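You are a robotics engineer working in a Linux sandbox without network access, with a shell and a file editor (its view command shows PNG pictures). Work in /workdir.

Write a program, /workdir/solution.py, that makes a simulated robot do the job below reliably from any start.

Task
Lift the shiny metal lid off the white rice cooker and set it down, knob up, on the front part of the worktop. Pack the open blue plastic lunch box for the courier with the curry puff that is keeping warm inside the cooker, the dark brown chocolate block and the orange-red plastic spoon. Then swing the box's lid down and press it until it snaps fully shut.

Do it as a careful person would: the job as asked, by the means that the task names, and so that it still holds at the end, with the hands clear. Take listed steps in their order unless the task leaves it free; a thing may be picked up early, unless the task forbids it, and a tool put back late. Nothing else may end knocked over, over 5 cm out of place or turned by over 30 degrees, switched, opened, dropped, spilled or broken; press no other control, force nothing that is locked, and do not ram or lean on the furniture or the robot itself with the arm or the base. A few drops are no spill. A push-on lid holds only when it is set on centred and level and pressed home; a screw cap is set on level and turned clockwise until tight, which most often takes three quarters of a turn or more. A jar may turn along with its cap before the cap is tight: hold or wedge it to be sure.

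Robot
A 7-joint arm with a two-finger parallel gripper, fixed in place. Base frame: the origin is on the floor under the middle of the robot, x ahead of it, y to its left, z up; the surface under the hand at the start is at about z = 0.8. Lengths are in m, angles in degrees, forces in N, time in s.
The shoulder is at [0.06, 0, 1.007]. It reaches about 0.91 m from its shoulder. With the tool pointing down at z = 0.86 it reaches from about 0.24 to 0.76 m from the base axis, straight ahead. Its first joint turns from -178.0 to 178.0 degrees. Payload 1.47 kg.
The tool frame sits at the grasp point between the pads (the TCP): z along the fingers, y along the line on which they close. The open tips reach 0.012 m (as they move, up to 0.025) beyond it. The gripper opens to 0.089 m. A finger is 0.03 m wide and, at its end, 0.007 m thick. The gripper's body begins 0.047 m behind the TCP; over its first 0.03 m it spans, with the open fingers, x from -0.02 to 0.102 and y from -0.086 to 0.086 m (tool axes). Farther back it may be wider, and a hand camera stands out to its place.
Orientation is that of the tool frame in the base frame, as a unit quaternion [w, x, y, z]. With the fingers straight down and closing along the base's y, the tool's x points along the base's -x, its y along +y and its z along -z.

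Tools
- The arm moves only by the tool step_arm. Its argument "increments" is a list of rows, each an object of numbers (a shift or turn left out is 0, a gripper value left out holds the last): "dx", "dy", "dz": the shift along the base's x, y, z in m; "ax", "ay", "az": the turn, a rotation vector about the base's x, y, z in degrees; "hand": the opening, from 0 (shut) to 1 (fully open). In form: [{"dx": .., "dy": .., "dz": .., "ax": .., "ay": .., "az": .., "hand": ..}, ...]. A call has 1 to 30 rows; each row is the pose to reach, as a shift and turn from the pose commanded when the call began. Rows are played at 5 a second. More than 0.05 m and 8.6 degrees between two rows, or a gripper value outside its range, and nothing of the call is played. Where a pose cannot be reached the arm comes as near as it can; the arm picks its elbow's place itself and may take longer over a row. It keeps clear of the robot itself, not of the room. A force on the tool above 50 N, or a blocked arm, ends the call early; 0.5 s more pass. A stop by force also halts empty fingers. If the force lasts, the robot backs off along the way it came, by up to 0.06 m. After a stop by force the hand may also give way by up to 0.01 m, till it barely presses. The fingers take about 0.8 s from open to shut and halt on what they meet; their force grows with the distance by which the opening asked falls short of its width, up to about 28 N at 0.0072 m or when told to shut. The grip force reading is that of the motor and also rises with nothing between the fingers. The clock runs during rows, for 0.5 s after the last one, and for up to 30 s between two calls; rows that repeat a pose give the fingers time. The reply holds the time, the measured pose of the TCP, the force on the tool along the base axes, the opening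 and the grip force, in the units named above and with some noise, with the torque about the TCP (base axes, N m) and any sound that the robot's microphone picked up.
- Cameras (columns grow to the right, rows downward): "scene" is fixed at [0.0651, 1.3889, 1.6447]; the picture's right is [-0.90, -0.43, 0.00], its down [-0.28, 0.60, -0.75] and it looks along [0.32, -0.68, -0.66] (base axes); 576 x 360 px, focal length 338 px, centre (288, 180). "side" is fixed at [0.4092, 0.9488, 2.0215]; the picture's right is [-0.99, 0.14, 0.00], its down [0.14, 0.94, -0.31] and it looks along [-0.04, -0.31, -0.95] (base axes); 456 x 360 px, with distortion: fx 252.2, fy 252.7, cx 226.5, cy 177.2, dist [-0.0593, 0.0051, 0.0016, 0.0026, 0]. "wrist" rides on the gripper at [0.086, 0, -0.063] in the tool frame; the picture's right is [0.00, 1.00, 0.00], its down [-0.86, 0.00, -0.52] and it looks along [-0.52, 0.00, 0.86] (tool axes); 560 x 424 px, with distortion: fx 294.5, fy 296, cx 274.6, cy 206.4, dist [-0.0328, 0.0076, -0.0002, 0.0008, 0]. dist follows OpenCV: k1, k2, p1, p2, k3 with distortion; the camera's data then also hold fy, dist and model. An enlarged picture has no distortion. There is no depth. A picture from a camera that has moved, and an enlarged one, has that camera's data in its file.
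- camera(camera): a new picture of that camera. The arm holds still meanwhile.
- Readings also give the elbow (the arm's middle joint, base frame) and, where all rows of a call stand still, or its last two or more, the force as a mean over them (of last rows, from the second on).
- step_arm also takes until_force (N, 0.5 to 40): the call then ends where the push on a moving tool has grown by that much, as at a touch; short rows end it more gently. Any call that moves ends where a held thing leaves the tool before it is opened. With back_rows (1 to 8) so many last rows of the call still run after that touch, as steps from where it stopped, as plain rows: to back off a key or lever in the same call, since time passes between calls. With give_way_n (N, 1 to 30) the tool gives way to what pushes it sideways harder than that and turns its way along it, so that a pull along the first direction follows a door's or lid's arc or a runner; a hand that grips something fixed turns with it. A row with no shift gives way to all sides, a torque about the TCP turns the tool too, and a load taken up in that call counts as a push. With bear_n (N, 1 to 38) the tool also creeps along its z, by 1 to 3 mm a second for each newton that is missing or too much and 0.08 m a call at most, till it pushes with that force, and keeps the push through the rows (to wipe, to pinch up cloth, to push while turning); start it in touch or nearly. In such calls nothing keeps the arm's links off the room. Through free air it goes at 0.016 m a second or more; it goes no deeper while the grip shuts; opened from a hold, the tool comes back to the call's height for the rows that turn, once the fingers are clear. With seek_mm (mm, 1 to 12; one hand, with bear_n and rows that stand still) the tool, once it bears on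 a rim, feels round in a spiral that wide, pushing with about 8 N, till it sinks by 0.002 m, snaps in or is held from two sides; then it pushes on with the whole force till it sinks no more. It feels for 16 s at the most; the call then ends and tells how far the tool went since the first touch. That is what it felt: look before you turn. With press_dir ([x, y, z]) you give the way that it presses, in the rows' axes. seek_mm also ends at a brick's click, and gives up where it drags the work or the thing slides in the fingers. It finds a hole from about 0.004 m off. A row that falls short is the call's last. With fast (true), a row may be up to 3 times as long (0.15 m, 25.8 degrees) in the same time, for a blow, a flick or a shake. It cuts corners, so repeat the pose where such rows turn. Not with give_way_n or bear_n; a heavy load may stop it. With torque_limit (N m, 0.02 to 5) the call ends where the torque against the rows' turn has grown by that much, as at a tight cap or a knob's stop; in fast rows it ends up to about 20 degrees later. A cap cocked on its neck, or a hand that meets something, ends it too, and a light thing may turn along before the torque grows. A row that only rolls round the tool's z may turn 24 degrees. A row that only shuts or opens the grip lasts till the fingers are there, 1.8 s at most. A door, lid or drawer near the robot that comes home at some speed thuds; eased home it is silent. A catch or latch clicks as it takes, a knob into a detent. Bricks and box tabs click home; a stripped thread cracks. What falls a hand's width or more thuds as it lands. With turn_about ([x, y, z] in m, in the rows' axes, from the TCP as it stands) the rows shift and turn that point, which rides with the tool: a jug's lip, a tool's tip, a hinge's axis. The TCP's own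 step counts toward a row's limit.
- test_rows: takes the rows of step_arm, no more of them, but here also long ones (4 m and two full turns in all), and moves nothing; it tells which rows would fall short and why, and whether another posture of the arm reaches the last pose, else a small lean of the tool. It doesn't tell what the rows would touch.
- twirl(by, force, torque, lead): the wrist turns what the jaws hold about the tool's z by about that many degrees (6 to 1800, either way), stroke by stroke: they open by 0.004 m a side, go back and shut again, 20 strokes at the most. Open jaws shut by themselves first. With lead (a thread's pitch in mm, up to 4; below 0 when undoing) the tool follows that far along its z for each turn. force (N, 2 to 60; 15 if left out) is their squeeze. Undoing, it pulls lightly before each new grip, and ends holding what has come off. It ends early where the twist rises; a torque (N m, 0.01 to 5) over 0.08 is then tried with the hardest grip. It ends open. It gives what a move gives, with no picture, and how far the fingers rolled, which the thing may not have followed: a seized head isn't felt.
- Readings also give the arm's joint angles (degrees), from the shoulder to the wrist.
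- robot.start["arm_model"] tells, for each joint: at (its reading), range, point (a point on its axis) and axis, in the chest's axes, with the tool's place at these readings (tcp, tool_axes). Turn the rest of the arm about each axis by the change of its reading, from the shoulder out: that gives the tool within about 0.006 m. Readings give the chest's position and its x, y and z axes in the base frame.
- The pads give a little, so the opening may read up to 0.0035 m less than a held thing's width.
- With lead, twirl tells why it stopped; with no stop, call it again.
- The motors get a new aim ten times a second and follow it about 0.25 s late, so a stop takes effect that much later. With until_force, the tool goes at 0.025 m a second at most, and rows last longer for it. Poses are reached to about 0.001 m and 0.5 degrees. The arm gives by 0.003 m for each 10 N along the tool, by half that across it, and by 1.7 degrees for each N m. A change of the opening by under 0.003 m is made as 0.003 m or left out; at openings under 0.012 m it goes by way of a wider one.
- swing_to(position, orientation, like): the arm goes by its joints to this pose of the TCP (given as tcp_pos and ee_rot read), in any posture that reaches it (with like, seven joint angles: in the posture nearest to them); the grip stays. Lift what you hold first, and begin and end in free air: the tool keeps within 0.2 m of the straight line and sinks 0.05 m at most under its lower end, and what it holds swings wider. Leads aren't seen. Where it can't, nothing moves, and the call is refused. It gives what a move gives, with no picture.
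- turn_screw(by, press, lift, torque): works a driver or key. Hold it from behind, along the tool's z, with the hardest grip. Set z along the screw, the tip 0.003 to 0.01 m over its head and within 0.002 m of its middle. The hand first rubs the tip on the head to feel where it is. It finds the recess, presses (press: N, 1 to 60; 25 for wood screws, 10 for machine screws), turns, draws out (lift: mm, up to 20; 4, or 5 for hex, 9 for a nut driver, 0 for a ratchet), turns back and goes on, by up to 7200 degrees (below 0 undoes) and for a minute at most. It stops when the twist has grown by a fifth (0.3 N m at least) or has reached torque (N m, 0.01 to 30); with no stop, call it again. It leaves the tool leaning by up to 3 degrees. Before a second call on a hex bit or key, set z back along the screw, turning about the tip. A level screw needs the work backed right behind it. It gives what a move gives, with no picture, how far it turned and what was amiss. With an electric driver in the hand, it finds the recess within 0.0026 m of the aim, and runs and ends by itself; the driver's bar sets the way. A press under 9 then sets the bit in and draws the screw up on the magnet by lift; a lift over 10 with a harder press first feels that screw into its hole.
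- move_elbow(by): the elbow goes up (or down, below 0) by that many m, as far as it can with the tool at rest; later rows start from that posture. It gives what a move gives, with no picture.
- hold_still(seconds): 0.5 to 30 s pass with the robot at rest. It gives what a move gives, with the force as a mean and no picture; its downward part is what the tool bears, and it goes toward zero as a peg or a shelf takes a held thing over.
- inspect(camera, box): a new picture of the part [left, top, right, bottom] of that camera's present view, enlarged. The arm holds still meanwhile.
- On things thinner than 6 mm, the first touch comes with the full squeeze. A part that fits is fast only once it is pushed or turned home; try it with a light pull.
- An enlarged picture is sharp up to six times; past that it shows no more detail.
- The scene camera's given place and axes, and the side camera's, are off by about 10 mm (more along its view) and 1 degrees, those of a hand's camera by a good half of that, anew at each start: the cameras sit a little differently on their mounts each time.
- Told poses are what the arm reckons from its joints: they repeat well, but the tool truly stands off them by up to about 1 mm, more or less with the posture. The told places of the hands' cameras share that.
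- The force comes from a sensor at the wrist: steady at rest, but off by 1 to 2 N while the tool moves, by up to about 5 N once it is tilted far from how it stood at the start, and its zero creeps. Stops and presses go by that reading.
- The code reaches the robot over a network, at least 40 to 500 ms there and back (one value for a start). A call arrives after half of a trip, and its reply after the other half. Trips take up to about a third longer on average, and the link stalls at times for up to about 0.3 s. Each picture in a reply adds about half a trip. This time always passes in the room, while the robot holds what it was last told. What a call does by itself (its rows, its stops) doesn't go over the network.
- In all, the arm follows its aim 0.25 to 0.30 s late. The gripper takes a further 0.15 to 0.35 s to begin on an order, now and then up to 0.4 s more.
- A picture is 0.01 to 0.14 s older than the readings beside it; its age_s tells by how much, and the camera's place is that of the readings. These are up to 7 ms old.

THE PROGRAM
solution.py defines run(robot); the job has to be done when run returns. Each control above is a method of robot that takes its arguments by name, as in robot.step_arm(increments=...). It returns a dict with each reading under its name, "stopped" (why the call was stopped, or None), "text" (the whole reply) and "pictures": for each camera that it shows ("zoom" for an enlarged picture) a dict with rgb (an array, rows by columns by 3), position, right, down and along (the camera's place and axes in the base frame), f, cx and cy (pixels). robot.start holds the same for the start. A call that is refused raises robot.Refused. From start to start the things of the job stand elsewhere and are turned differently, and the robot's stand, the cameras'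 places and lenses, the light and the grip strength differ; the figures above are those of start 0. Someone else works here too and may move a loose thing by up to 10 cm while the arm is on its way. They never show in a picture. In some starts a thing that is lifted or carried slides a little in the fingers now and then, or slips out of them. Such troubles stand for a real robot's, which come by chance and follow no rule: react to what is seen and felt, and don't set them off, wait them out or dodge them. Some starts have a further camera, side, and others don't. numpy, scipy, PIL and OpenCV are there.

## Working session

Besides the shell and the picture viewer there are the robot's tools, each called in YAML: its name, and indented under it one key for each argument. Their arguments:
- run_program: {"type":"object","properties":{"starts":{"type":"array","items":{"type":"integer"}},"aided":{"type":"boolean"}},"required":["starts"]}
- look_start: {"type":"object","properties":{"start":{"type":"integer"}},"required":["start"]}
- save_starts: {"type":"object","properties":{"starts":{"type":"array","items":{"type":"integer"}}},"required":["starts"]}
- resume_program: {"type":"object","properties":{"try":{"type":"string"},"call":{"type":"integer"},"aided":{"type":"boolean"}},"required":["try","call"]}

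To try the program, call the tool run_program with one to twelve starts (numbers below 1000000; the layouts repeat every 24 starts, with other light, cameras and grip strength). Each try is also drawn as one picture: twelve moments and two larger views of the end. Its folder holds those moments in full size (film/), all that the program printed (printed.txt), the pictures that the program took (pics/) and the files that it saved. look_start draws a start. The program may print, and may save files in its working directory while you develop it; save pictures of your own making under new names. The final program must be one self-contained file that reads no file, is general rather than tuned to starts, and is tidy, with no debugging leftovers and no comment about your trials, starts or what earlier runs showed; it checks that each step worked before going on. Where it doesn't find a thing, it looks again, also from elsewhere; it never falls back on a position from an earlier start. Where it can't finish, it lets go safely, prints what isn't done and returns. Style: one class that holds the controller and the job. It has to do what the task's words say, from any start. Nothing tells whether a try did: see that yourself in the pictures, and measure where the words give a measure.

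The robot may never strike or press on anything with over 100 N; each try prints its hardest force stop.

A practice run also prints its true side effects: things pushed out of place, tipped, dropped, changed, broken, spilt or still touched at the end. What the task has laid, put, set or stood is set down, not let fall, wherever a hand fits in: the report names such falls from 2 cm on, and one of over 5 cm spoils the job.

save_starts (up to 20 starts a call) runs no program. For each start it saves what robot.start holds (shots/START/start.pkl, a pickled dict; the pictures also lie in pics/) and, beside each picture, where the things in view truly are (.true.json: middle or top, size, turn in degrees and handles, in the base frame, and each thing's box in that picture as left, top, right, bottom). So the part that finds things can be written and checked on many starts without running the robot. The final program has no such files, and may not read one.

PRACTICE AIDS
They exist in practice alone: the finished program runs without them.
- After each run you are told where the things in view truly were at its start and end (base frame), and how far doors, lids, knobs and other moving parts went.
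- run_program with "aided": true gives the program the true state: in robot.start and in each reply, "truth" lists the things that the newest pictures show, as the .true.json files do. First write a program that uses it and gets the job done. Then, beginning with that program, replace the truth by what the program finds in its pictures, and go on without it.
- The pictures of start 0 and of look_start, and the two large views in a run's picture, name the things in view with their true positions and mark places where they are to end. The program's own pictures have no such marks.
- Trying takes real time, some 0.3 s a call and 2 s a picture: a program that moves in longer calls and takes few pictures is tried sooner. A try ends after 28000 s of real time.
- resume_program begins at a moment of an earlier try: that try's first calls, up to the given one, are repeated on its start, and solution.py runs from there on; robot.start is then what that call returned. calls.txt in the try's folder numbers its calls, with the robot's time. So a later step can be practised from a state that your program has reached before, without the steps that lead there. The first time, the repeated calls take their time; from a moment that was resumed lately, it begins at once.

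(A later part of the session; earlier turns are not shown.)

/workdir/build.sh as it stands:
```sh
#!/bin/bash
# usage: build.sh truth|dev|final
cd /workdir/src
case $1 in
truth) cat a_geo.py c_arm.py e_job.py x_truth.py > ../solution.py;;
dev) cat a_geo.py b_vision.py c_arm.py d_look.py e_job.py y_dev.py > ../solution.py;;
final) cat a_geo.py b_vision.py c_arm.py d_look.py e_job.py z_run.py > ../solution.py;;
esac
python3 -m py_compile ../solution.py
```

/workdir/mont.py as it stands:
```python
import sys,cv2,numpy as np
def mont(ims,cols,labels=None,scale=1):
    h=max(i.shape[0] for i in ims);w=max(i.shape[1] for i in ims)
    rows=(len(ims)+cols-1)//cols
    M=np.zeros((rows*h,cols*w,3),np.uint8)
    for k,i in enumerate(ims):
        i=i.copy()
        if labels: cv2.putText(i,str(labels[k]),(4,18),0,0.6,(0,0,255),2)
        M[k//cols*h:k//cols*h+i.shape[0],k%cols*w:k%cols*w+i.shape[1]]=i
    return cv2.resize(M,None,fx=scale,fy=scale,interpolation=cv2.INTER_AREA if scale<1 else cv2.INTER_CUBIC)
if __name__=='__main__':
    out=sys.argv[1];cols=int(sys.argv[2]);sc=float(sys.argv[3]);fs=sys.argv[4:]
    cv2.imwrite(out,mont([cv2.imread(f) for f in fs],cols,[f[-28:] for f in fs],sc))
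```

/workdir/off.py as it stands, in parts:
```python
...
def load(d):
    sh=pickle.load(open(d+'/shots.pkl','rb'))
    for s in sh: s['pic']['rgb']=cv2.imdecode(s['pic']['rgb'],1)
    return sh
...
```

```bash
cd /workdir && grep -n -B7 -A3 "lost the spoon" runs/041_start139/log.txt | cut -c1-130; echo ......; grep -n -B9 -A14 "missed the choc" runs/041_start144/log.txt | cut -c1-130 | grep -v "TRAVEL"; cat inbox.py; python3 inbox.py 041
```

```text
180-PIC 25 spot spoon
181-SEEN spoon [0.2912 0.3507 0.8   ] 19 0 score 0.97 shown 1.00  d 0 0.1s
182-  t240 [0.2834, 0.3475, 0.8282] F [0.0, -0.6, 1.2] w 0.028 0.2 [46, 10, 6, 127, 8, 54, 28] stopped in row 14: touch
183-  t242 [0.2834, 0.3475, 0.8284] F [0.2, -0.2, 0.8] w 0.01 22.6 [46, 10, 6, 127, 8, 54, 28] 
184-  t243 [0.2867, 0.3487, 0.8399] F [0.2, 0.3, -0.1] w 0.01 22.8 [46, 9, 6, 126, 8, 56, 28] 
185-PLAN plan_packing spoon cost 2.9 [0.338 0.16  0.832] r 0.32 yaw,lean [-16.   4.  14.] 1.9s
186-  t246 [0.2981, 0.3521, 0.8849] F [0.1, 0.2, 0.0] w 0.0 18.1 [45, 6, 6, 121, 8, 64, 28] stopped in row 4: the held thing left 
187:RECOVER RuntimeError: lost the spoon
188-  t248 [0.298, 0.3522, 0.8848] F [0.2, 0.3, 0.0] w 0.0 17.4 [45, 6, 6, 121, 8, 64, 28] 
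189-  t249 [0.3103, 0.3558, 0.9306] F [-0.1, 0.2, -0.2] w 0.0 17.5 [44, 5, 6, 115, 7, 72, 28] 
190-  t251 [0.3102, 0.3559, 0.9306] F [0.0, 0.2, -0.2] w 0.0887 0.2 [44, 5, 6, 115, 7, 72, 28] 
--
205-PIC 28 spot spoon
206-SEEN spoon [0.2947 0.3574 0.8   ] 14 0 score 0.98 shown 0.88  d 0 0.1s
207-  t274 [0.2866, 0.356, 0.8281] F [-0.4, -0.2, 0.7] w 0.028 0.4 [52, 11, 0, 126, 11, 54, -148] stopped in row 14: touch
208-  t276 [0.2866, 0.356, 0.8283] F [0.0, 0.1, 0.2] w 0.01 21.8 [52, 11, 0, 126, 11, 54, -148] 
209-  t277 [0.2902, 0.3565, 0.8395] F [0.4, 0.0, -0.4] w 0.01 22.1 [52, 10, 0, 125, 11, 56, -148] 
210-PLAN plan_packing spoon cost 3.1 [0.337 0.156 0.832] r 0.32 yaw,lean [-16.  -4. -15.] 1.9s
211-  t281 [0.3016, 0.3598, 0.8852] F [0.4, 0.0, -0.2] w 0.0 16.6 [51, 7, 0, 120, 10, 64, -147] stopped in row 4: the held thing l
212:RECOVER RuntimeError: lost the spoon
213-  t282 [0.3016, 0.3598, 0.8851] F [0.3, 0.0, 0.0] w 0.0 17.5 [51, 7, 0, 120, 10, 64, -147] 
214-  t284 [0.3137, 0.3627, 0.9308] F [0.2, 0.3, -0.4] w 0.0 17.0 [50, 6, 0, 114, 9, 71, -147] 
215-  t286 [0.3137, 0.3628, 0.9307] F [0.3, 0.3, -0.3] w 0.0887 0.0 [50, 6, 0, 114, 9, 71, -147] 
......
123-  t184 [0.2728, 0.4889, 0.9375] F [0.3, -0.1, -0.1] w 0.0545 0.1 [63, 13, 3, 105, 0, 61, -30] 
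124-PIC 18 spot chocolate
125-SEEN chocolate [0.2724 0.4894 0.8   ] 97 0 score 0.94 shown 1.00  d 1 0.1s
126-  t188 [0.2727, 0.4891, 0.8835] F [0.1, -0.1, 0.0] w 0.0545 0.1 [66, 17, 0, 109, 0, 53, -30] 
127-PIC 19 spot chocolate
128-SEEN chocolate [0.2726 0.4892 0.8   ] 97 0 score 0.95 shown 1.00  d 0 0.1s
129-  t192 [0.2727, 0.4893, 0.8275] F [0.2, -0.1, 0.0] w 0.0545 0.1 [66, 22, 0, 112, 0, 45, -30] 
130-  t194 [0.2727, 0.4893, 0.8276] F [0.1, -0.1, 0.0] w 0.0256 0.0 [66, 22, 0, 112, 0, 45, -30] 
131:RECOVER RuntimeError: missed the chocolate
132-  t196 [0.2727, 0.4893, 0.8276] F [0.1, -0.1, 0.0] w 0.0256 0.1 [66, 22, 0, 112, 0, 45, -30] 
133-  t198 [0.2713, 0.4896, 0.9302] F [0.1, 0.0, 0.1] w 0.0256 0.1 [65, 13, 1, 105, 0, 60, -29] 
134-PLAN plan_grasp chocolate cost 0.0 [0.273 0.489 0.828] r 0.53 yaw,lean [-150.    0.   -0.] 4.9s
135-  t208 [0.2728, 0.4892, 0.9302] F [0.1, 0.1, 0.0] w 0.0256 0.1 [75, 13, -9, 106, 2, 60, 64] 
136-  t212 [0.2726, 0.4886, 0.9375] F [-0.1, 0.0, 0.0] w 0.0256 0.1 [80, 13, -15, 105, 4, 61, 146] 
137-  t213 [0.2726, 0.4886, 0.9378] F [0.1, 0.0, -0.1] w 0.0256 0.1 [67, 13, 0, 105, 0, 61, 149] 
139-  t216 [0.2727, 0.4886, 0.9376] F [0.1, 0.1, -0.1] w 0.0536 0.0 [67, 13, 0, 105, 0, 61, 149] 
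140-PIC 20 spot chocolate
141-SEEN chocolate [0.311  0.5564 0.8   ] 92 0 score 0.95 shown 0.75 MOVED d 77 0.1s
142-PLAN plan_grasp chocolate cost 0.1 [0.311 0.555 0.828] r 0.61 yaw,lean [-153.    1.   -2.] 5.7s
143-  t224 [0.3119, 0.5508, 0.938] F [0.1, 0.0, -0.1] w 0.0536 0.1 [65, 26, -1, 87, 2, 64, 151] 
145-  t226 [0.3119, 0.5508, 0.9381] F [0.1, 0.1, 0.1] w 0.0536 0.0 [65, 26, -1, 87, 2, 64, 151] 
import sys,glob,cv2
from mont import mont
ims=[];labs=[]
for d in sorted(glob.glob(f'runs/{sys.argv[1]}_*')):
    P=sorted(glob.glob(d+'/pics/*wrist.png')); ims.append(cv2.imread(P[-3])[20:300,110:450]); labs.append(d[9:])
cv2.imwrite('v/inbox_'+sys.argv[1]+'.png',mont(ims,6,labs,0.65))
```

View /workdir/v/inbox_041.png

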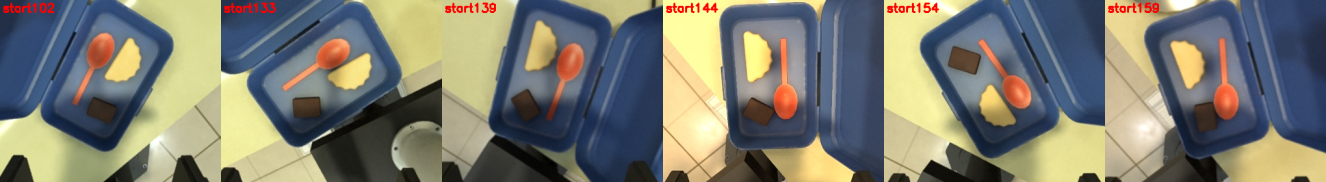

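```bash
cd /workdir && ./build.sh final && md5sum solution.py && diff final_57ffd47b.py solution.py; awk 'length>120' solution.py | wc -l; python3 -m pyflakes solution.py 2>/dev/null; grep -n -E "open\(|pickle|truth|Dropper|Dev" solution.py; tail -5 solution.py
```

```text
2a3783d04bc3b5c62b85026032cddf12  solution.py
632,633c632,633
< def fit_lid(view, near):
<     """The lid near this place, knob up and maybe a little propped, scored by how well knob and rim show."""
---
> def fit_lid(view, near, reach):
>     """The lid within reach of a place, knob up and maybe a little propped, scored by how well knob and rim show."""
636c636
<         sheet = patch(near + UP * rise, LID_RADIUS + 0.04)
---
>         sheet = patch(near + UP * rise, LID_RADIUS + reach)
639c639
<         best = peak((knob + 0.5 * rim) * (norm(flat(sheet - near)) < 0.04))
---
>         best = peak((knob + 0.5 * rim) * (norm(flat(sheet - near)) < reach))
1109,1112c1109,1114
<         on_cooker = norm(flat(GRID - self.things["cooker"].at)) < 0.12
<         places = [flat(GRID[peak(metal_discs([view], foot) * allowed)]) + UP * foot
<                   for foot, allowed in ((LID_SEAT, on_cooker), (TABLE, ~on_cooker))]
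<         return best_of([fit_lid(view, place) for place in places])
---
>         cooker = flat(self.things["cooker"].at)
>         places = [GRID[peak(metal_discs([view], TABLE) * (norm(flat(GRID - cooker)) > COOKER_RADIUS))]]
>         if "lid" in self.things and self.things["lid"].at[2] < POT_FLOOR:
>             places.append(flat(self.things["lid"].at) + UP * TABLE)
>         return best_of([fit_lid(view, cooker + UP * LID_SEAT, COOKER_RADIUS)]
>                        + [fit_lid(view, place, 0.04) for place in places])
1370,1371c1372,1374
<         if norm(self.things["lid"].at - plan.place.at) > 0.04:
<             raise RuntimeError("the lid is not where it was put")
---
>         astray = self.things["lid"].at - plan.place.at
>         if norm(astray) > 0.04 or astray[2] > 0.01:
>             raise RuntimeError("the lid does not lie where it was put")
0
        print("Not done: " + ", ".join(to_do) if to_do else "The lunch box is packed and shut.")


def run(robot):
    LunchPacker(robot).run()
```

run_program:
  starts: [167,168,169,170,171,172,173,174,175,176,177,178]

```text
start 167: the program ran to its end; ended at 263 s after 117 calls; force stops 0; side effects: none; picture: runs/042_start167/film.png
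truly, at the start (base frame, m): rice cooker lid middle [0.74, 0.295, 0.982], turned -135.0 degrees; worktop top [0.45, 0.63, 0.8], turned 180.0 degrees; lunch box top [0.419, 0.146, 0.804], turned -172.0 degrees; chocolate block middle [0.448, 0.548, 0.81], turned -72.0 degrees; soup spoon middle [0.404, 0.671, 0.803], turned 41.0 degrees; lunch box lid middle [0.434, 0.035, 0.91], turned to 105.0 degrees (shut 0.0, open 105.0)
truly, at the end (base frame, m): rice cooker lid middle [0.401, 0.395, 0.828], turned -134.0 degrees; worktop top [0.45, 0.63, 0.8], turned 180.0 degrees; lunch box top [0.42, 0.146, 0.804], turned -172.0 degrees; chocolate block middle [0.467, 0.173, 0.814], turned -139.0 degrees; soup spoon middle [0.432, 0.118, 0.807], turned 14.0 degrees; lunch box lid middle [0.42, 0.149, 0.867], turned to -0.0 degrees (shut 0.0, open 105.0); mixer whisk middle [0.597, 0.05, 1.078], turned to -0.0 degrees (shut 0.0, open 360.0); lunch box middle [0.42, 0.146, 0.821], turned -172.0 degrees; cook lever middle [0.648, 0.387, 0.871], turned to -0.0 degrees (shut 0.0, open 16.0); rice cooker pot middle [0.74, 0.295, 0.899], turned -135.0 degrees; rice cooker middle [0.737, 0.298, 0.875], turned -135.0 degrees; rice cooker cord middle [0.736, 0.178, 0.812]; water temperature dial middle [0.405, -0.19, 1.165], turned to 0.0 degrees (shut 0.0, open 240.0); mixer head middle [0.779, 0.05, 1.142], turned to 52.0 degrees (shut 0.0, open 52.0); stand mixer middle [0.7, 0.05, 0.924], turned -90.0 degrees; dispenser tap middle [0.452, -0.19, 1.231], turned to 0.0 degrees (shut 0.0, open 60.0)
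truly, parts that move: lunch box lid turns from 0 (shut) to 105 (open) degrees: 105 at the start, -0 to 105 on the way, -0 at the end; mixer whisk turns from 0 (shut) to 360 (open) degrees: -0 at the start, -0 to -0 on the way, -0 at the end; water temperature dial turns from 0 (shut) to 240 (open) degrees: 0 at the start, 0 to 0 on the way, 0 at the end; dispenser tap turns from 0 (shut) to 60 (open) degrees: 0 at the start, 0 to 0 on the way, 0 at the end; mixer head turns from 0 (shut) to 52 (open) degrees: 52 at the start, 52 to 52 on the way, 52 at the end; cook lever turns from 0 (shut) to 16 (open) degrees: -0 at the start, -0 to -0 on the way, -0 at the end; cutlery unit top drawer slides from 0 (shut) to 380 (open) mm: 0 at the start, 0 to 0 on the way, 0 at the end; pot cupboard left door turns from 0 (shut) to 92 (open) degrees: 0 at the start, 0 to 0 on the way, 0 at the end
The lunch box is packed and shut.

start 168: the program ran to its end; ended at 260 s after 118 calls; force stops 0; side effects: none; picture: runs/042_start168/film.png
truly, at the start (base frame, m): rice cooker lid middle [0.69, 0.295, 0.982], turned -135.0 degrees; worktop top [0.4, 0.63, 0.8], turned 180.0 degrees; lunch box top [0.315, 0.314, 0.804], turned -126.0 degrees; chocolate block middle [0.273, 0.489, 0.81], turned -83.0 degrees; soup spoon middle [0.311, 0.701, 0.803], turned -48.0 degrees; lunch box lid middle [0.405, 0.248, 0.91], turned to 105.0 degrees (shut 0.0, open 105.0); lunch box middle [0.315, 0.314, 0.821], turned -126.0 degrees
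truly, at the end (base frame, m): rice cooker lid middle [0.46, 0.505, 0.828], turned -18.0 degrees; worktop top [0.4, 0.63, 0.8], turned 180.0 degrees; lunch box top [0.317, 0.314, 0.804], turned -127.0 degrees; chocolate block middle [0.269, 0.288, 0.814], turned 169.0 degrees; soup spoon middle [0.334, 0.297, 0.807], turned 47.0 degrees; lunch box lid middle [0.315, 0.316, 0.867], turned to -0.0 degrees (shut 0.0, open 105.0); lunch box middle [0.317, 0.314, 0.821], turned -127.0 degrees; cook lever middle [0.598, 0.387, 0.871], turned to -0.0 degrees (shut 0.0, open 16.0); mixer whisk middle [0.547, 0.05, 1.078], turned to -0.0 degrees (shut 0.0, open 360.0); rice cooker pot middle [0.69, 0.295, 0.899], turned -135.0 degrees
truly, parts that move: lunch box lid turns from 0 (shut) to 105 (open) degrees: 105 at the start, -0 to 105 on the way, -0 at the end; mixer whisk turns from 0 (shut) to 360 (open) degrees: -0 at the start, -0 to -0 on the way, -0 at the end; water temperature dial turns from 0 (shut) to 240 (open) degrees: 0 at the start, 0 to 0 on the way, 0 at the end; dispenser tap turns from 0 (shut) to 60 (open) degrees: 0 at the start, 0 to 0 on the way, 0 at the end; mixer head turns from 0 (shut) to 52 (open) degrees: 52 at the start, 52 to 52 on the way, 52 at the end; cook lever turns from 0 (shut) to 16 (open) degrees: -0 at the start, -0 to -0 on the way, -0 at the end; pot cupboard right door turns from 0 (shut) to 92 (open) degrees: 0 at the start, 0 to 0 on the way, 0 at the end; cutlery unit top drawer slides from 0 (shut) to 380 (open) mm: 0 at the start, 0 to 0 on the way, 0 at the end
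The lunch box is packed and shut.

start 169: the program ran to its end; ended at 317 s after 141 calls; force stops 0; side effects: none; picture: runs/042_start169/film.png
truly, at the start (base frame, m): rice cooker lid middle [0.668, 0.378, 0.982], turned -90.0 degrees; worktop top [0.226, 0.41, 0.8], turned -135.0 degrees; lunch box top [0.491, 0.027, 0.804], turned -172.0 degrees; chocolate block middle [0.264, 0.286, 0.81], turned -31.0 degrees; soup spoon middle [0.182, 0.409, 0.803], turned 118.0 degrees; lunch box lid middle [0.506, -0.084, 0.91], turned to 105.0 degrees (shut 0.0, open 105.0); lunch box middle [0.491, 0.027, 0.821], turned -172.0 degrees
truly, at the end (base frame, m): rice cooker lid middle [0.022, 0.597, 0.828], turned -71.0 degrees; worktop top [0.226, 0.41, 0.8], turned -135.0 degrees; lunch box top [0.493, 0.027, 0.804], turned -172.0 degrees; chocolate block middle [0.439, 0.038, 0.814], turned 7.0 degrees; soup spoon middle [0.496, 0.0, 0.807], turned 5.0 degrees; lunch box lid middle [0.492, 0.03, 0.867], turned to -0.0 degrees (shut 0.0, open 105.0); lunch box middle [0.493, 0.027, 0.821], turned -172.0 degrees; mixer whisk middle [0.74, 0.104, 1.078], turned to -0.0 degrees (shut 0.0, open 360.0); cook lever middle [0.538, 0.378, 0.871], turned to -0.0 degrees (shut 0.0, open 16.0); rice cooker pot middle [0.668, 0.378, 0.899], turned -90.0 degrees; rice cooker middle [0.664, 0.378, 0.875], turned -90.0 degrees; rice cooker cord middle [0.748, 0.294, 0.812]; water temperature dial middle [0.774, -0.201, 1.165], turned to 0.0 degrees (shut 0.0, open 240.0); mixer head middle [0.869, 0.233, 1.142], turned to 52.0 degrees (shut 0.0, open 52.0); stand mixer middle [0.813, 0.177, 0.924], turned -45.0 degrees; dispenser tap middle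 [0.807, -0.168, 1.231], turned to 0.0 degrees (shut 0.0, open 60.0)
truly, parts that move: lunch box lid turns from 0 (shut) to 105 (open) degrees: 105 at the start, -0 to 105 on the way, -0 at the end; mixer whisk turns from 0 (shut) to 360 (open) degrees: -0 at the start, -0 to -0 on the way, -0 at the end; cook lever turns from 0 (shut) to 16 (open) degrees: -0 at the start, -0 to -0 on the way, -0 at the end; mixer head turns from 0 (shut) to 52 (open) degrees: 52 at the start, 52 to 52 on the way, 52 at the end; pot cupboard right door turns from 0 (shut) to 92 (open) degrees: 0 at the start, 0 to 0 on the way, 0 at the end; pot cupboard left door turns from 0 (shut) to 92 (open) degrees: 0 at the start, 0 to 0 on the way, 0 at the end; water temperature dial turns from 0 (shut) to 240 (open) degrees: 0 at the start, 0 to 0 on the way, 0 at the end; dispenser tap turns from 0 (shut) to 60 (open) degrees: 0 at the start, 0 to 0 on the way, 0 at the end
pack: stopped in row 5: the held thing left the tool; the commanded pose is now the measured one
The lunch box is packed and shut.

start 170: the program ran to its end; ended at 340 s after 128 calls; force stops 0; side effects: none; picture: runs/042_start170/film.png
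truly, at the start (base frame, m): rice cooker lid middle [0.69, 0.295, 0.982], turned -135.0 degrees; worktop top [0.4, 0.63, 0.8], turned 180.0 degrees; lunch box top [0.328, 0.328, 0.804], turned -96.0 degrees; chocolate block middle [0.496, 0.509, 0.81], turned 113.0 degrees; soup spoon middle [0.314, 0.553, 0.803], turned 43.0 degrees; lunch box lid middle [0.439, 0.315, 0.91], turned to 105.0 degrees (shut 0.0, open 105.0); lunch box middle [0.328, 0.328, 0.821], turned -96.0 degrees
truly, at the end (base frame, m): rice cooker lid middle [0.351, 0.741, 0.828], turned -47.0 degrees; worktop top [0.4, 0.63, 0.8], turned 180.0 degrees; lunch box top [0.329, 0.329, 0.804], turned -97.0 degrees; chocolate block middle [0.303, 0.283, 0.814], turned 102.0 degrees; soup spoon middle [0.356, 0.327, 0.807], turned 83.0 degrees; lunch box lid middle [0.327, 0.329, 0.867], turned to -0.0 degrees (shut 0.0, open 105.0); lunch box middle [0.329, 0.329, 0.821], turned -97.0 degrees; cook lever middle [0.598, 0.387, 0.871], turned to -0.0 degrees (shut 0.0, open 16.0); mixer whisk middle [0.547, 0.05, 1.078], turned to -0.0 degrees (shut 0.0, open 360.0); rice cooker pot middle [0.69, 0.295, 0.899], turned -135.0 degrees
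truly, parts that move: lunch box lid turns from 0 (shut) to 105 (open) degrees: 105 at the start, -0 to 105 on the way, -0 at the end; mixer whisk turns from 0 (shut) to 360 (open) degrees: -0 at the start, -0 to -0 on the way, -0 at the end; water temperature dial turns from 0 (shut) to 240 (open) degrees: 0 at the start, 0 to 0 on the way, 0 at the end; dispenser tap turns from 0 (shut) to 60 (open) degrees: 0 at the start, 0 to 0 on the way, 0 at the end; mixer head turns from 0 (shut) to 52 (open) degrees: 52 at the start, 52 to 52 on the way, 52 at the end; cook lever turns from 0 (shut) to 16 (open) degrees: -0 at the start, -0 to -0 on the way, -0 at the end
The lunch box is packed and shut.

start 171: the program ran to its end; ended at 326 s after 131 calls; force stops 0; side effects: none; picture: runs/042_start171/film.png
truly, at the start (base frame, m): rice cooker lid middle [0.661, -0.315, 0.982], turned 180.0 degrees; worktop top [0.693, 0.127, 0.8], turned 135.0 degrees; lunch box top [0.305, -0.206, 0.804], turned -74.0 degrees; chocolate block middle [0.655, 0.228, 0.81], turned -141.0 degrees; soup spoon middle [0.453, -0.083, 0.803], turned 172.0 degrees; lunch box lid middle [0.412, -0.175, 0.91], turned to 105.0 degrees (shut 0.0, open 105.0); mixer whisk middle [0.387, -0.387, 1.078], turned to -0.0 degrees (shut 0.0, open 360.0); mixer head middle [0.516, -0.516, 1.142], turned to 52.0 degrees (shut 0.0, open 52.0); lunch box middle [0.305, -0.206, 0.821], turned -74.0 degrees; rice cooker pot middle [0.661, -0.315, 0.899], turned 180.0 degrees; stand mixer middle [0.46, -0.46, 0.924], turned -135.0 degrees; cook lever middle [0.661, -0.185, 0.871], turned to -0.0 degrees (shut 0.0, open 16.0); rice cooker middle [0.661, -0.31, 0.875],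 turned 180.0 degrees; baking soda jar middle [0.694, -0.486, 1.085], turned -170.0 degrees; rice cooker cord middle [0.576, -0.394, 0.812]; almond drop bottle middle [0.694, -0.486, 1.16], turned -170.0 degrees
truly, at the end (base frame, m): rice cooker lid middle [0.61, 0.025, 0.828], turned -170.0 degrees; worktop top [0.693, 0.127, 0.8], turned 135.0 degrees; lunch box top [0.307, -0.208, 0.804], turned -74.0 degrees; chocolate block middle [0.271, -0.167, 0.814], turned -119.0 degrees; soup spoon middle [0.332, -0.202, 0.807], turned -73.0 degrees; lunch box lid middle [0.304, -0.208, 0.867], turned to -0.0 degrees (shut 0.0, open 105.0); mixer whisk middle [0.387, -0.387, 1.078], turned to -0.0 degrees (shut 0.0, open 360.0); lunch box middle [0.307, -0.208, 0.821], turned -74.0 degrees; mixer head middle [0.516, -0.516, 1.142], turned to 52.0 degrees (shut 0.0, open 52.0); stand mixer middle [0.46, -0.46, 0.924], turned -135.0 degrees; rice cooker cord middle [0.576, -0.394, 0.812]; cook lever middle [0.661, -0.185, 0.871], turned to -0.0 degrees (shut 0.0, open 16.0); rice cooker pot middle [0.661, -0.315, 0.899], turned -180.0 degrees
truly, parts that move: lunch box lid turns from 0 (shut) to 105 (open) degrees: 105 at the start, -0 to 105 on the way, -0 at the end; mixer whisk turns from 0 (shut) to 360 (open) degrees: -0 at the start, -0 to -0 on the way, -0 at the end; mixer head turns from 0 (shut) to 52 (open) degrees: 52 at the start, 52 to 52 on the way, 52 at the end; cook lever turns from 0 (shut) to 16 (open) degrees: -0 at the start, -0 to -0 on the way, -0 at the end
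The lunch box is packed and shut.

start 172: the program ran to its end; ended at 337 s after 141 calls; force stops 0; side effects: none; picture: runs/042_start172/film.png
truly, at the start (base frame, m): rice cooker lid middle [0.69, 0.245, 0.982], turned -135.0 degrees; worktop top [0.4, 0.58, 0.8], turned 180.0 degrees; lunch box top [0.369, 0.251, 0.804], turned 158.0 degrees; chocolate block middle [0.56, 0.466, 0.81], turned -108.0 degrees; soup spoon middle [0.282, 0.578, 0.803], turned 61.0 degrees; lunch box lid middle [0.328, 0.147, 0.91], turned to 105.0 degrees (shut 0.0, open 105.0)
truly, at the end (base frame, m): rice cooker lid middle [0.4, 0.505, 0.828], turned -79.0 degrees; worktop top [0.4, 0.58, 0.8], turned 180.0 degrees; lunch box top [0.369, 0.251, 0.804], turned 158.0 degrees; chocolate block middle [0.424, 0.251, 0.814], turned 95.0 degrees; soup spoon middle [0.358, 0.225, 0.807], turned 159.0 degrees; lunch box lid middle [0.37, 0.254, 0.867], turned to -0.0 degrees (shut 0.0, open 105.0); lunch box middle [0.369, 0.251, 0.821], turned 158.0 degrees; cook lever middle [0.598, 0.337, 0.871], turned to -0.0 degrees (shut 0.0, open 16.0); mixer whisk middle [0.547, 0.0, 1.078], turned to -0.0 degrees (shut 0.0, open 360.0); rice cooker pot middle [0.69, 0.245, 0.899], turned -135.0 degrees; rice cooker middle [0.687, 0.248, 0.875], turned -135.0 degrees; canister lid middle [0.735, 0.44, 1.045], turned 180.0 degrees; green canister middle [0.735, 0.44, 0.92], turned 180.0 degrees; rice cooker cord middle [0.686, 0.129, 0.812]; mango middle [0.629, 0.584, 0.837], turned 165.0 degrees; mango middle [0.62, 0.627, 0.888], turned -160.0 degrees
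truly, parts that move: lunch box lid turns from 0 (shut) to 105 (open) degrees: 105 at the start, -0 to 105 on the way, -0 at the end; mixer whisk turns from 0 (shut) to 360 (open) degrees: -0 at the start, -0 to -0 on the way, -0 at the end; dispenser tap turns from 0 (shut) to 60 (open) degrees: 0 at the start, 0 to 0 on the way, 0 at the end; water temperature dial turns from 0 (shut) to 240 (open) degrees: 0 at the start, 0 to 0 on the way, 0 at the end; mixer head turns from 0 (shut) to 52 (open) degrees: 52 at the start, 52 to 52 on the way, 52 at the end; cook lever turns from 0 (shut) to 16 (open) degrees: -0 at the start, -0 to -0 on the way, -0 at the end; pot cupboard right door turns from 0 (shut) to 92 (open) degrees: 0 at the start, 0 to 0 on the way, 0 at the end; pot cupboard left door turns from 0 (shut) to 92 (open) degrees: 0 at the start, 0 to 0 on the way, 0 at the end
pack: stopped in row 7: the held thing left the tool; the commanded pose is now the measured one
The lunch box is packed and shut.

start 173: the program ran to its end; ended at 273 s after 120 calls; force stops 0; side effects: none; picture: runs/042_start173/film.png
truly, at the start (base frame, m): rice cooker lid middle [0.74, 0.245, 0.982], turned -135.0 degrees; worktop top [0.45, 0.58, 0.8], turned 180.0 degrees; lunch box top [0.367, 0.22, 0.804], turned -134.0 degrees; chocolate block middle [0.359, 0.402, 0.81], turned 62.0 degrees; soup spoon middle [0.361, 0.548, 0.803], turned -179.0 degrees; lunch box lid middle [0.447, 0.142, 0.91], turned to 105.0 degrees (shut 0.0, open 105.0)
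truly, at the end (base frame, m): rice cooker lid middle [0.401, 0.721, 0.828], turned -70.0 degrees; worktop top [0.45, 0.58, 0.8], turned 180.0 degrees; lunch box top [0.368, 0.22, 0.804], turned -134.0 degrees; chocolate block middle [0.388, 0.272, 0.814], turned 101.0 degrees; soup spoon middle [0.386, 0.208, 0.807], turned -125.0 degrees; lunch box lid middle [0.366, 0.222, 0.867], turned to -0.0 degrees (shut 0.0, open 105.0); lunch box middle [0.368, 0.22, 0.821], turned -134.0 degrees; mixer whisk middle [0.597, 0.0, 1.078], turned to -0.0 degrees (shut 0.0, open 360.0); cook lever middle [0.648, 0.337, 0.871], turned to -0.0 degrees (shut 0.0, open 16.0); rice cooker pot middle [0.74, 0.245, 0.899], turned -135.0 degrees; rice cooker middle [0.737, 0.248, 0.875], turned -135.0 degrees
truly, parts that move: lunch box lid turns from 0 (shut) to 105 (open) degrees: 105 at the start, -0 to 105 on the way, -0 at the end; mixer whisk turns from 0 (shut) to 360 (open) degrees: -0 at the start, -0 to -0 on the way, -0 at the end; water temperature dial turns from 0 (shut) to 240 (open) degrees: 0 at the start, 0 to 0 on the way, 0 at the end; dispenser tap turns from 0 (shut) to 60 (open) degrees: 0 at the start, 0 to 0 on the way, 0 at the end; mixer head turns from 0 (shut) to 52 (open) degrees: 52 at the start, 52 to 52 on the way, 52 at the end; cook lever turns from 0 (shut) to 16 (open) degrees: -0 at the start, -0 to -0 on the way, -0 at the end; pot cupboard left door turns from 0 (shut) to 92 (open) degrees: 0 at the start, 0 to 0 on the way, 0 at the end; pot cupboard right door turns from 0 (shut) to 92 (open) degrees: 0 at the start, 0 to 0 on the way, 0 at the end
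The lunch box is packed and shut.

start 174: the program ran to its end; ended at 348 s after 146 calls; force stops 0; side effects: none; picture: runs/042_start174/film.png
truly, at the start (base frame, m): rice cooker lid middle [0.69, -0.155, 0.982], turned -135.0 degrees; worktop top [0.4, 0.18, 0.8], turned 180.0 degrees; lunch box top [0.368, -0.279, 0.804], turned -71.0 degrees; chocolate block middle [0.368, 0.083, 0.81], turned -78.0 degrees; soup spoon middle [0.342, 0.207, 0.803], turned 159.0 degrees; lunch box lid middle [0.474, -0.243, 0.91], turned to 105.0 degrees (shut 0.0, open 105.0); canister lid middle [0.735, 0.04, 1.045], turned 180.0 degrees; cook lever middle [0.598, -0.063, 0.871], turned to -0.0 degrees (shut 0.0, open 16.0); mango middle [0.62, 0.226, 0.888], turned -160.0 degrees
truly, at the end (base frame, m): rice cooker lid middle [0.39, 0.406, 0.828], turned -90.0 degrees; worktop top [0.4, 0.18, 0.8], turned 180.0 degrees; chocolate block middle [0.365, -0.332, 0.814], turned -126.0 degrees; soup spoon middle [0.395, -0.27, 0.807], turned 108.0 degrees; lunch box lid middle [0.367, -0.281, 0.867], turned to -0.0 degrees (shut 0.0, open 105.0); lunch box middle [0.369, -0.28, 0.821], turned -71.0 degrees; mixer whisk middle [0.547, -0.4, 1.078], turned to -0.0 degrees (shut 0.0, open 360.0); cook lever middle [0.598, -0.063, 0.871], turned to -0.0 degrees (shut 0.0, open 16.0); rice cooker pot middle [0.69, -0.155, 0.899], turned -135.0 degrees; mixer head middle [0.729, -0.4, 1.142], turned to 52.0 degrees (shut 0.0, open 52.0); rice cooker middle [0.687, -0.152, 0.875], turned -135.0 degrees; rice cooker cord middle [0.686, -0.272, 0.812]; stand mixer middle [0.65, -0.4, 0.924], turned -90.0 degrees
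truly, parts that move: lunch box lid turns from 0 (shut) to 105 (open) degrees: 105 at the start, -0 to 105 on the way, -0 at the end; cook lever turns from 0 (shut) to 16 (open) degrees: -0 at the start, -0 to -0 on the way, -0 at the end; mixer whisk turns from 0 (shut) to 360 (open) degrees: -0 at the start, -0 to -0 on the way, -0 at the end; mixer head turns from 0 (shut) to 52 (open) degrees: 52 at the start, 52 to 52 on the way, 52 at the end
pack: the hand met something over the curry puff
The lunch box is packed and shut.

start 175: the program ran to its end; ended at 413 s after 195 calls; force stops 0; side effects: soup spoon was let fall 5 cm into its place; picture: runs/042_start175/film.png
truly, at the start (base frame, m): rice cooker lid middle [0.74, 0.245, 0.982], turned -135.0 degrees; worktop top [0.45, 0.58, 0.8], turned 180.0 degrees; lunch box top [0.388, 0.178, 0.804], turned -84.0 degrees; chocolate block middle [0.467, 0.386, 0.81], turned -13.0 degrees; soup spoon middle [0.369, 0.615, 0.803], turned -76.0 degrees; lunch box lid middle [0.499, 0.189, 0.91], turned to 105.0 degrees (shut 0.0, open 105.0); water temperature dial middle [0.405, -0.24, 1.165], turned to 0.0 degrees (shut 0.0, open 240.0); dispenser tap middle [0.452, -0.24, 1.231], turned to 0.0 degrees (shut 0.0, open 60.0); mixer whisk middle [0.597, 0.0, 1.078], turned to -0.0 degrees (shut 0.0, open 360.0); mixer head middle [0.779, 0.0, 1.142], turned to 52.0 degrees (shut 0.0, open 52.0)
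truly, at the end (base frame, m): rice cooker lid middle [0.335, 0.433, 0.828], turned -51.0 degrees; worktop top [0.45, 0.58, 0.8], turned 180.0 degrees; curry puff middle [0.367, 0.213, 0.815], turned 101.0 degrees; lunch box top [0.388, 0.178, 0.804], turned -84.0 degrees; chocolate block middle [0.372, 0.126, 0.814], turned -151.0 degrees; soup spoon middle [0.343, 0.544, 0.815], turned -68.0 degrees; lunch box lid middle [0.499, 0.189, 0.91], turned to 105.0 degrees (shut 0.0, open 105.0); water temperature dial middle [0.405, -0.24, 1.165], turned to 0.0 degrees (shut 0.0, open 240.0); dispenser tap middle [0.452, -0.24, 1.231], turned to 0.0 degrees (shut 0.0, open 60.0); mixer whisk middle [0.597, 0.0, 1.078], turned to -0.0 degrees (shut 0.0, open 360.0); lunch box middle [0.388, 0.178, 0.821], turned -84.0 degrees; mixer head middle [0.779, 0.0, 1.142], turned to 52.0 degrees (shut 0.0, open 52.0)
truly, parts that move: lunch box lid turns from 0 (shut) to 105 (open) degrees: 105 at the start, 105 to 105 on the way, 105 at the end; water temperature dial turns from 0 (shut) to 240 (open) degrees: 0 at the start, 0 to 0 on the way, 0 at the end; dispenser tap turns from 0 (shut) to 60 (open) degrees: 0 at the start, 0 to 0 on the way, 0 at the end; mixer whisk turns from 0 (shut) to 360 (open) degrees: -0 at the start, -0 to -0 on the way, -0 at the end; mixer head turns from 0 (shut) to 52 (open) degrees: 52 at the start, 52 to 52 on the way, 52 at the end; cook lever turns from 0 (shut) to 16 (open) degrees: -0 at the start, -0 to -0 on the way, -0 at the end; pot cupboard right door turns from 0 (shut) to 92 (open) degrees: 0 at the start, 0 to 0 on the way, 0 at the end; pot cupboard left door turns from 0 (shut) to 92 (open) degrees: 0 at the start, 0 to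 0 on the way, 0 at the end
pack: stopped in row 7: the held thing left the tool; the commanded pose is now the measured one
pack: the arm fell short of its aim
pack: the arm fell short of its aim
pack: the arm fell short of its aim
pack: the arm fell short of its aim
pack: the arm fell short of its aim
pack: the arm fell short of its aim
pack: the arm fell short of its aim
Giving up: the arm fell short of its aim
Not done: pack the spoon, shut the box

start 176: the program ran to its end; ended at 316 s after 140 calls; force stops 0; side effects: none; picture: runs/042_start176/film.png
truly, at the start (base frame, m): rice cooker lid middle [0.69, 0.195, 0.982], turned -135.0 degrees; worktop top [0.4, 0.53, 0.8], turned 180.0 degrees; lunch box top [0.368, 0.102, 0.804], turned 7.0 degrees; chocolate block middle [0.432, 0.362, 0.81], turned -73.0 degrees; soup spoon middle [0.447, 0.541, 0.803], turned 84.0 degrees; lunch box lid middle [0.355, 0.213, 0.91], turned to 105.0 degrees (shut 0.0, open 105.0)
truly, at the end (base frame, m): rice cooker lid middle [0.35, 0.735, 0.828], turned -64.0 degrees; worktop top [0.4, 0.53, 0.8], turned 180.0 degrees; lunch box top [0.37, 0.103, 0.804], turned 7.0 degrees; chocolate block middle [0.423, 0.088, 0.814], turned -145.0 degrees; soup spoon middle [0.368, 0.129, 0.807], turned -172.0 degrees; lunch box lid middle [0.371, 0.1, 0.867], turned to -0.0 degrees (shut 0.0, open 105.0); mixer whisk middle [0.547, -0.05, 1.078], turned to -0.0 degrees (shut 0.0, open 360.0); lunch box middle [0.37, 0.103, 0.821], turned 7.0 degrees; water temperature dial middle [0.355, -0.29, 1.165], turned to 0.0 degrees (shut 0.0, open 240.0); cook lever middle [0.598, 0.287, 0.871], turned to -0.0 degrees (shut 0.0, open 16.0); mixer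 head middle [0.729, -0.05, 1.142], turned to 52.0 degrees (shut 0.0, open 52.0); rice cooker pot middle [0.69, 0.195, 0.899], turned -135.0 degrees; dispenser tap middle [0.402, -0.29, 1.231], turned to 0.0 degrees (shut 0.0, open 60.0); rice cooker cord middle [0.686, 0.078, 0.812]; rice cooker middle [0.687, 0.198, 0.875], turned -135.0 degrees; stand mixer middle [0.65, -0.05, 0.924], turned -90.0 degrees
truly, parts that move: lunch box lid turns from 0 (shut) to 105 (open) degrees: 105 at the start, -0 to 105 on the way, -0 at the end; mixer whisk turns from 0 (shut) to 360 (open) degrees: -0 at the start, -0 to -0 on the way, -0 at the end; mixer head turns from 0 (shut) to 52 (open) degrees: 52 at the start, 52 to 52 on the way, 52 at the end; dispenser tap turns from 0 (shut) to 60 (open) degrees: 0 at the start, 0 to 0 on the way, 0 at the end; water temperature dial turns from 0 (shut) to 240 (open) degrees: 0 at the start, 0 to 0 on the way, 0 at the end; cook lever turns from 0 (shut) to 16 (open) degrees: -0 at the start, -0 to -0 on the way, -0 at the end; pot cupboard left door turns from 0 (shut) to 92 (open) degrees: 0 at the start, 0 to 0 on the way, 0 at the end; cutlery unit top drawer slides from 0 (shut) to 380 (open) mm: 0 at the start, 0 to 0 on the way, 0 at the end
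pack: the hand met something over the curry puff
The lunch box is packed and shut.

start 177: the program ran to its end; ended at 297 s after 120 calls; force stops 0; side effects: none; picture: runs/042_start177/film.png
truly, at the start (base frame, m): rice cooker lid middle [0.69, 0.245, 0.982], turned -135.0 degrees; worktop top [0.4, 0.58, 0.8], turned 180.0 degrees; lunch box top [0.306, 0.241, 0.804], turned 87.0 degrees; chocolate block middle [0.538, 0.481, 0.81], turned 0.0 degrees; soup spoon middle [0.397, 0.575, 0.803], turned -43.0 degrees; lunch box lid middle [0.194, 0.246, 0.91], turned to 105.0 degrees (shut 0.0, open 105.0); lunch box middle [0.306, 0.241, 0.821], turned 87.0 degrees
truly, at the end (base frame, m): rice cooker lid middle [0.349, 0.747, 0.828], turned -43.0 degrees; worktop top [0.4, 0.58, 0.8], turned 180.0 degrees; lunch box top [0.306, 0.241, 0.804], turned 87.0 degrees; chocolate block middle [0.326, 0.29, 0.814], turned -45.0 degrees; soup spoon middle [0.275, 0.242, 0.807], turned 85.0 degrees; lunch box lid middle [0.309, 0.241, 0.867], turned to -0.0 degrees (shut 0.0, open 105.0); lunch box middle [0.306, 0.241, 0.821], turned 87.0 degrees; mixer whisk middle [0.547, 0.0, 1.078], turned to -0.0 degrees (shut 0.0, open 360.0); cook lever middle [0.598, 0.337, 0.871], turned to -0.0 degrees (shut 0.0, open 16.0); rice cooker pot middle [0.69, 0.245, 0.899], turned -135.0 degrees; rice cooker middle [0.687, 0.248, 0.875], turned -135.0 degrees; rice cooker cord middle [0.686, 0.129, 0.812]; canister lid middle [0.735, 0.44, 1.045], turned 180.0 degrees
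truly, parts that move: lunch box lid turns from 0 (shut) to 105 (open) degrees: 105 at the start, -0 to 105 on the way, -0 at the end; mixer whisk turns from 0 (shut) to 360 (open) degrees: -0 at the start, -0 to -0 on the way, -0 at the end; cook lever turns from 0 (shut) to 16 (open) degrees: -0 at the start, -0 to -0 on the way, -0 at the end; mixer head turns from 0 (shut) to 52 (open) degrees: 52 at the start, 52 to 52 on the way, 52 at the end; pot cupboard left door turns from 0 (shut) to 92 (open) degrees: 0 at the start, 0 to 0 on the way, 0 at the end; cutlery unit top drawer slides from 0 (shut) to 380 (open) mm: 0 at the start, 0 to 0 on the way, 0 at the end; pot cupboard right door turns from 0 (shut) to 92 (open) degrees: 0 at the start, 0 to 0 on the way, 0 at the end
The lunch box is packed and shut.

start 178: the program ran to its end; ended at 293 s after 122 calls; force stops 0; side effects: none; picture: runs/042_start178/film.png
truly, at the start (base frame, m): rice cooker lid middle [0.74, 0.245, 0.982], turned -135.0 degrees; worktop top [0.45, 0.58, 0.8], turned 180.0 degrees; lunch box top [0.402, 0.173, 0.804], turned -122.0 degrees; chocolate block middle [0.402, 0.392, 0.81], turned 76.0 degrees; soup spoon middle [0.351, 0.621, 0.803], turned 54.0 degrees; lunch box lid middle [0.497, 0.114, 0.91], turned to 105.0 degrees (shut 0.0, open 105.0); lunch box middle [0.402, 0.173, 0.821], turned -122.0 degrees; cook lever middle [0.648, 0.337, 0.871], turned to -0.0 degrees (shut 0.0, open 16.0); mixer whisk middle [0.597, 0.0, 1.078], turned to -0.0 degrees (shut 0.0, open 360.0); canister lid middle [0.785, 0.44, 1.045], turned 180.0 degrees; rice cooker pot middle [0.74, 0.245, 0.899], turned -135.0 degrees; rice cooker middle [0.737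, 0.248, 0.875], turned -135.0 degrees
truly, at the end (base frame, m): rice cooker lid middle [0.459, 0.524, 0.828], turned -127.0 degrees; worktop top [0.45, 0.58, 0.8], turned 180.0 degrees; lunch box top [0.405, 0.174, 0.804], turned -122.0 degrees; chocolate block middle [0.415, 0.229, 0.814], turned -91.0 degrees; soup spoon middle [0.43, 0.159, 0.807], turned 59.0 degrees; lunch box lid middle [0.403, 0.175, 0.867], turned to -0.0 degrees (shut 0.0, open 105.0); lunch box middle [0.405, 0.174, 0.821], turned -122.0 degrees; mixer whisk middle [0.597, 0.0, 1.078], turned to -0.0 degrees (shut 0.0, open 360.0); cook lever middle [0.648, 0.337, 0.871], turned to -0.0 degrees (shut 0.0, open 16.0); rice cooker pot middle [0.74, 0.245, 0.899], turned -135.0 degrees; rice cooker middle [0.737, 0.248, 0.875], turned -135.0 degrees; rice cooker cord middle [0.736, 0.128, 0.812]
truly, parts that move: lunch box lid turns from 0 (shut) to 105 (open) degrees: 105 at the start, -0 to 105 on the way, -0 at the end; cook lever turns from 0 (shut) to 16 (open) degrees: -0 at the start, -0 to -0 on the way, -0 at the end; mixer whisk turns from 0 (shut) to 360 (open) degrees: -0 at the start, -0 to -0 on the way, -0 at the end; mixer head turns from 0 (shut) to 52 (open) degrees: 52 at the start, 52 to 52 on the way, 52 at the end; water temperature dial turns from 0 (shut) to 240 (open) degrees: 0 at the start, 0 to 0 on the way, 0 at the end; cutlery unit top drawer slides from 0 (shut) to 380 (open) mm: 0 at the start, 0 to 0 on the way, 0 at the end; pot cupboard right door turns from 0 (shut) to 92 (open) degrees: 0 at the start, 0 to 0 on the way, 0 at the end; pot cupboard left door turns from 0 (shut) to 92 (open) degrees: 0 at the start, 0 to 0 on the way, 0 at the end
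The lunch box is packed and shut.
```

```bash
cd /workdir; cp solution.py final_2a3783d0.py; sed -n '88,135p' runs/042_start175/calls.txt | tr '\n' ';'; echo; ls runs/042_start175/pics/*wrist.png | sed 's/.*\///' | tr '\n' ' '; python3 - <<'EOF'
import glob,cv2,json
from mont import mont
P=sorted(glob.glob('runs/042_start175/pics/*wrist.png'))
sel=P[21:30]
for p in sel: print(p[-13:],json.load(open(p[:-4]+'.json'))['position'])
cv2.imwrite('v/a.png',mont([cv2.imread(p) for p in sel],3,[p[-13:-10] for p in sel],0.7))
EOF
```

```text
88 203.4 s camera;89 206.6 s step_arm;90 206.7 s camera;91 210.3 s step_arm;92 212.4 s step_arm;93 213.7 s step_arm;94 217.5 s step_arm;95 220.6 s step_arm;96 222.2 s hold_still;97 223.4 s step_arm;98 225.9 s step_arm;99 230.1 s step_arm;100 233.4 s step_arm;101 233.5 s camera;102 236.4 s step_arm;103 236.5 s camera;104 239.4 s step_arm;105 241.9 s step_arm;106 242.0 s camera;107 245.8 s step_arm;108 247.1 s swing_to;109 247.2 s camera;110 251.0 s step_arm;111 252.2 s swing_to;112 252.3 s camera;113 255.7 s step_arm;114 258.3 s step_arm;115 259.6 s swing_to;116 259.7 s camera;117 262.6 s step_arm;118 262.7 s camera;119 265.7 s step_arm;120 266.9 s swing_to;121 267.0 s camera;122 270.8 s step_arm;123 272.4 s hold_still;124 277.3 s step_arm;125 278.9 s hold_still;126 282.9 s step_arm;127 283.1 s camera;128 285.9 s step_arm;129 286.0 s camera;130 288.9 s step_arm;131 291.4 s step_arm;132 291.6 s camera;133 295.2 s step_arm;134 296.6 s swing_to;135 296.7 s camera;
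000_wrist.png 005_wrist.png 007_wrist.png 010_wrist.png 012_wrist.png 015_wrist.png 020_wrist.png 024_wrist.png 029_wrist.png 032_wrist.png 052_wrist.png 057_wrist.png 061_wrist.png 064_wrist.png 077_wrist.png 090_wrist.png 092_wrist.png 101_wrist.png 113_wrist.png 115_wrist.png 128_wrist.png 131_wrist.png 134_wrist.png 137_wrist.png 141_wrist.png 145_wrist.png 147_wrist.png 151_wrist.png 158_wrist.png 160_wrist.png 163_wrist.png 166_wrist.png 170_wrist.png 174_wrist.png 176_wrist.png 180_wrist.png 186_wrist.png 189_wrist.png 192_wrist.png 195_wrist.png 197_wrist.png 201_wrist.png 203_wrist.png 205_wrist.png 212_wrist.png 214_wrist.png 217_wrist.png 220_wrist.png 223_wrist.png 226_wrist.png 228_wrist.png 230_wrist.png 131_wrist.png [0.3061, 0.4792, 1.219]
134_wrist.png [0.3885, 0.1801, 1.2209]
137_wrist.png [0.6025, 0.2017, 1.2199]
141_wrist.png [0.4657, 0.4157, 1.2197]
145_wrist.png [0.4817, 0.0374, 1.2193]
147_wrist.png [0.392, -0.0982, 1.2197]
151_wrist.png [0.5215, -0.0973, 1.2175]
158_wrist.png [0.3071, 0.4828, 1.0598]
160_wrist.png [0.3085, 0.4784, 1.2203]
```

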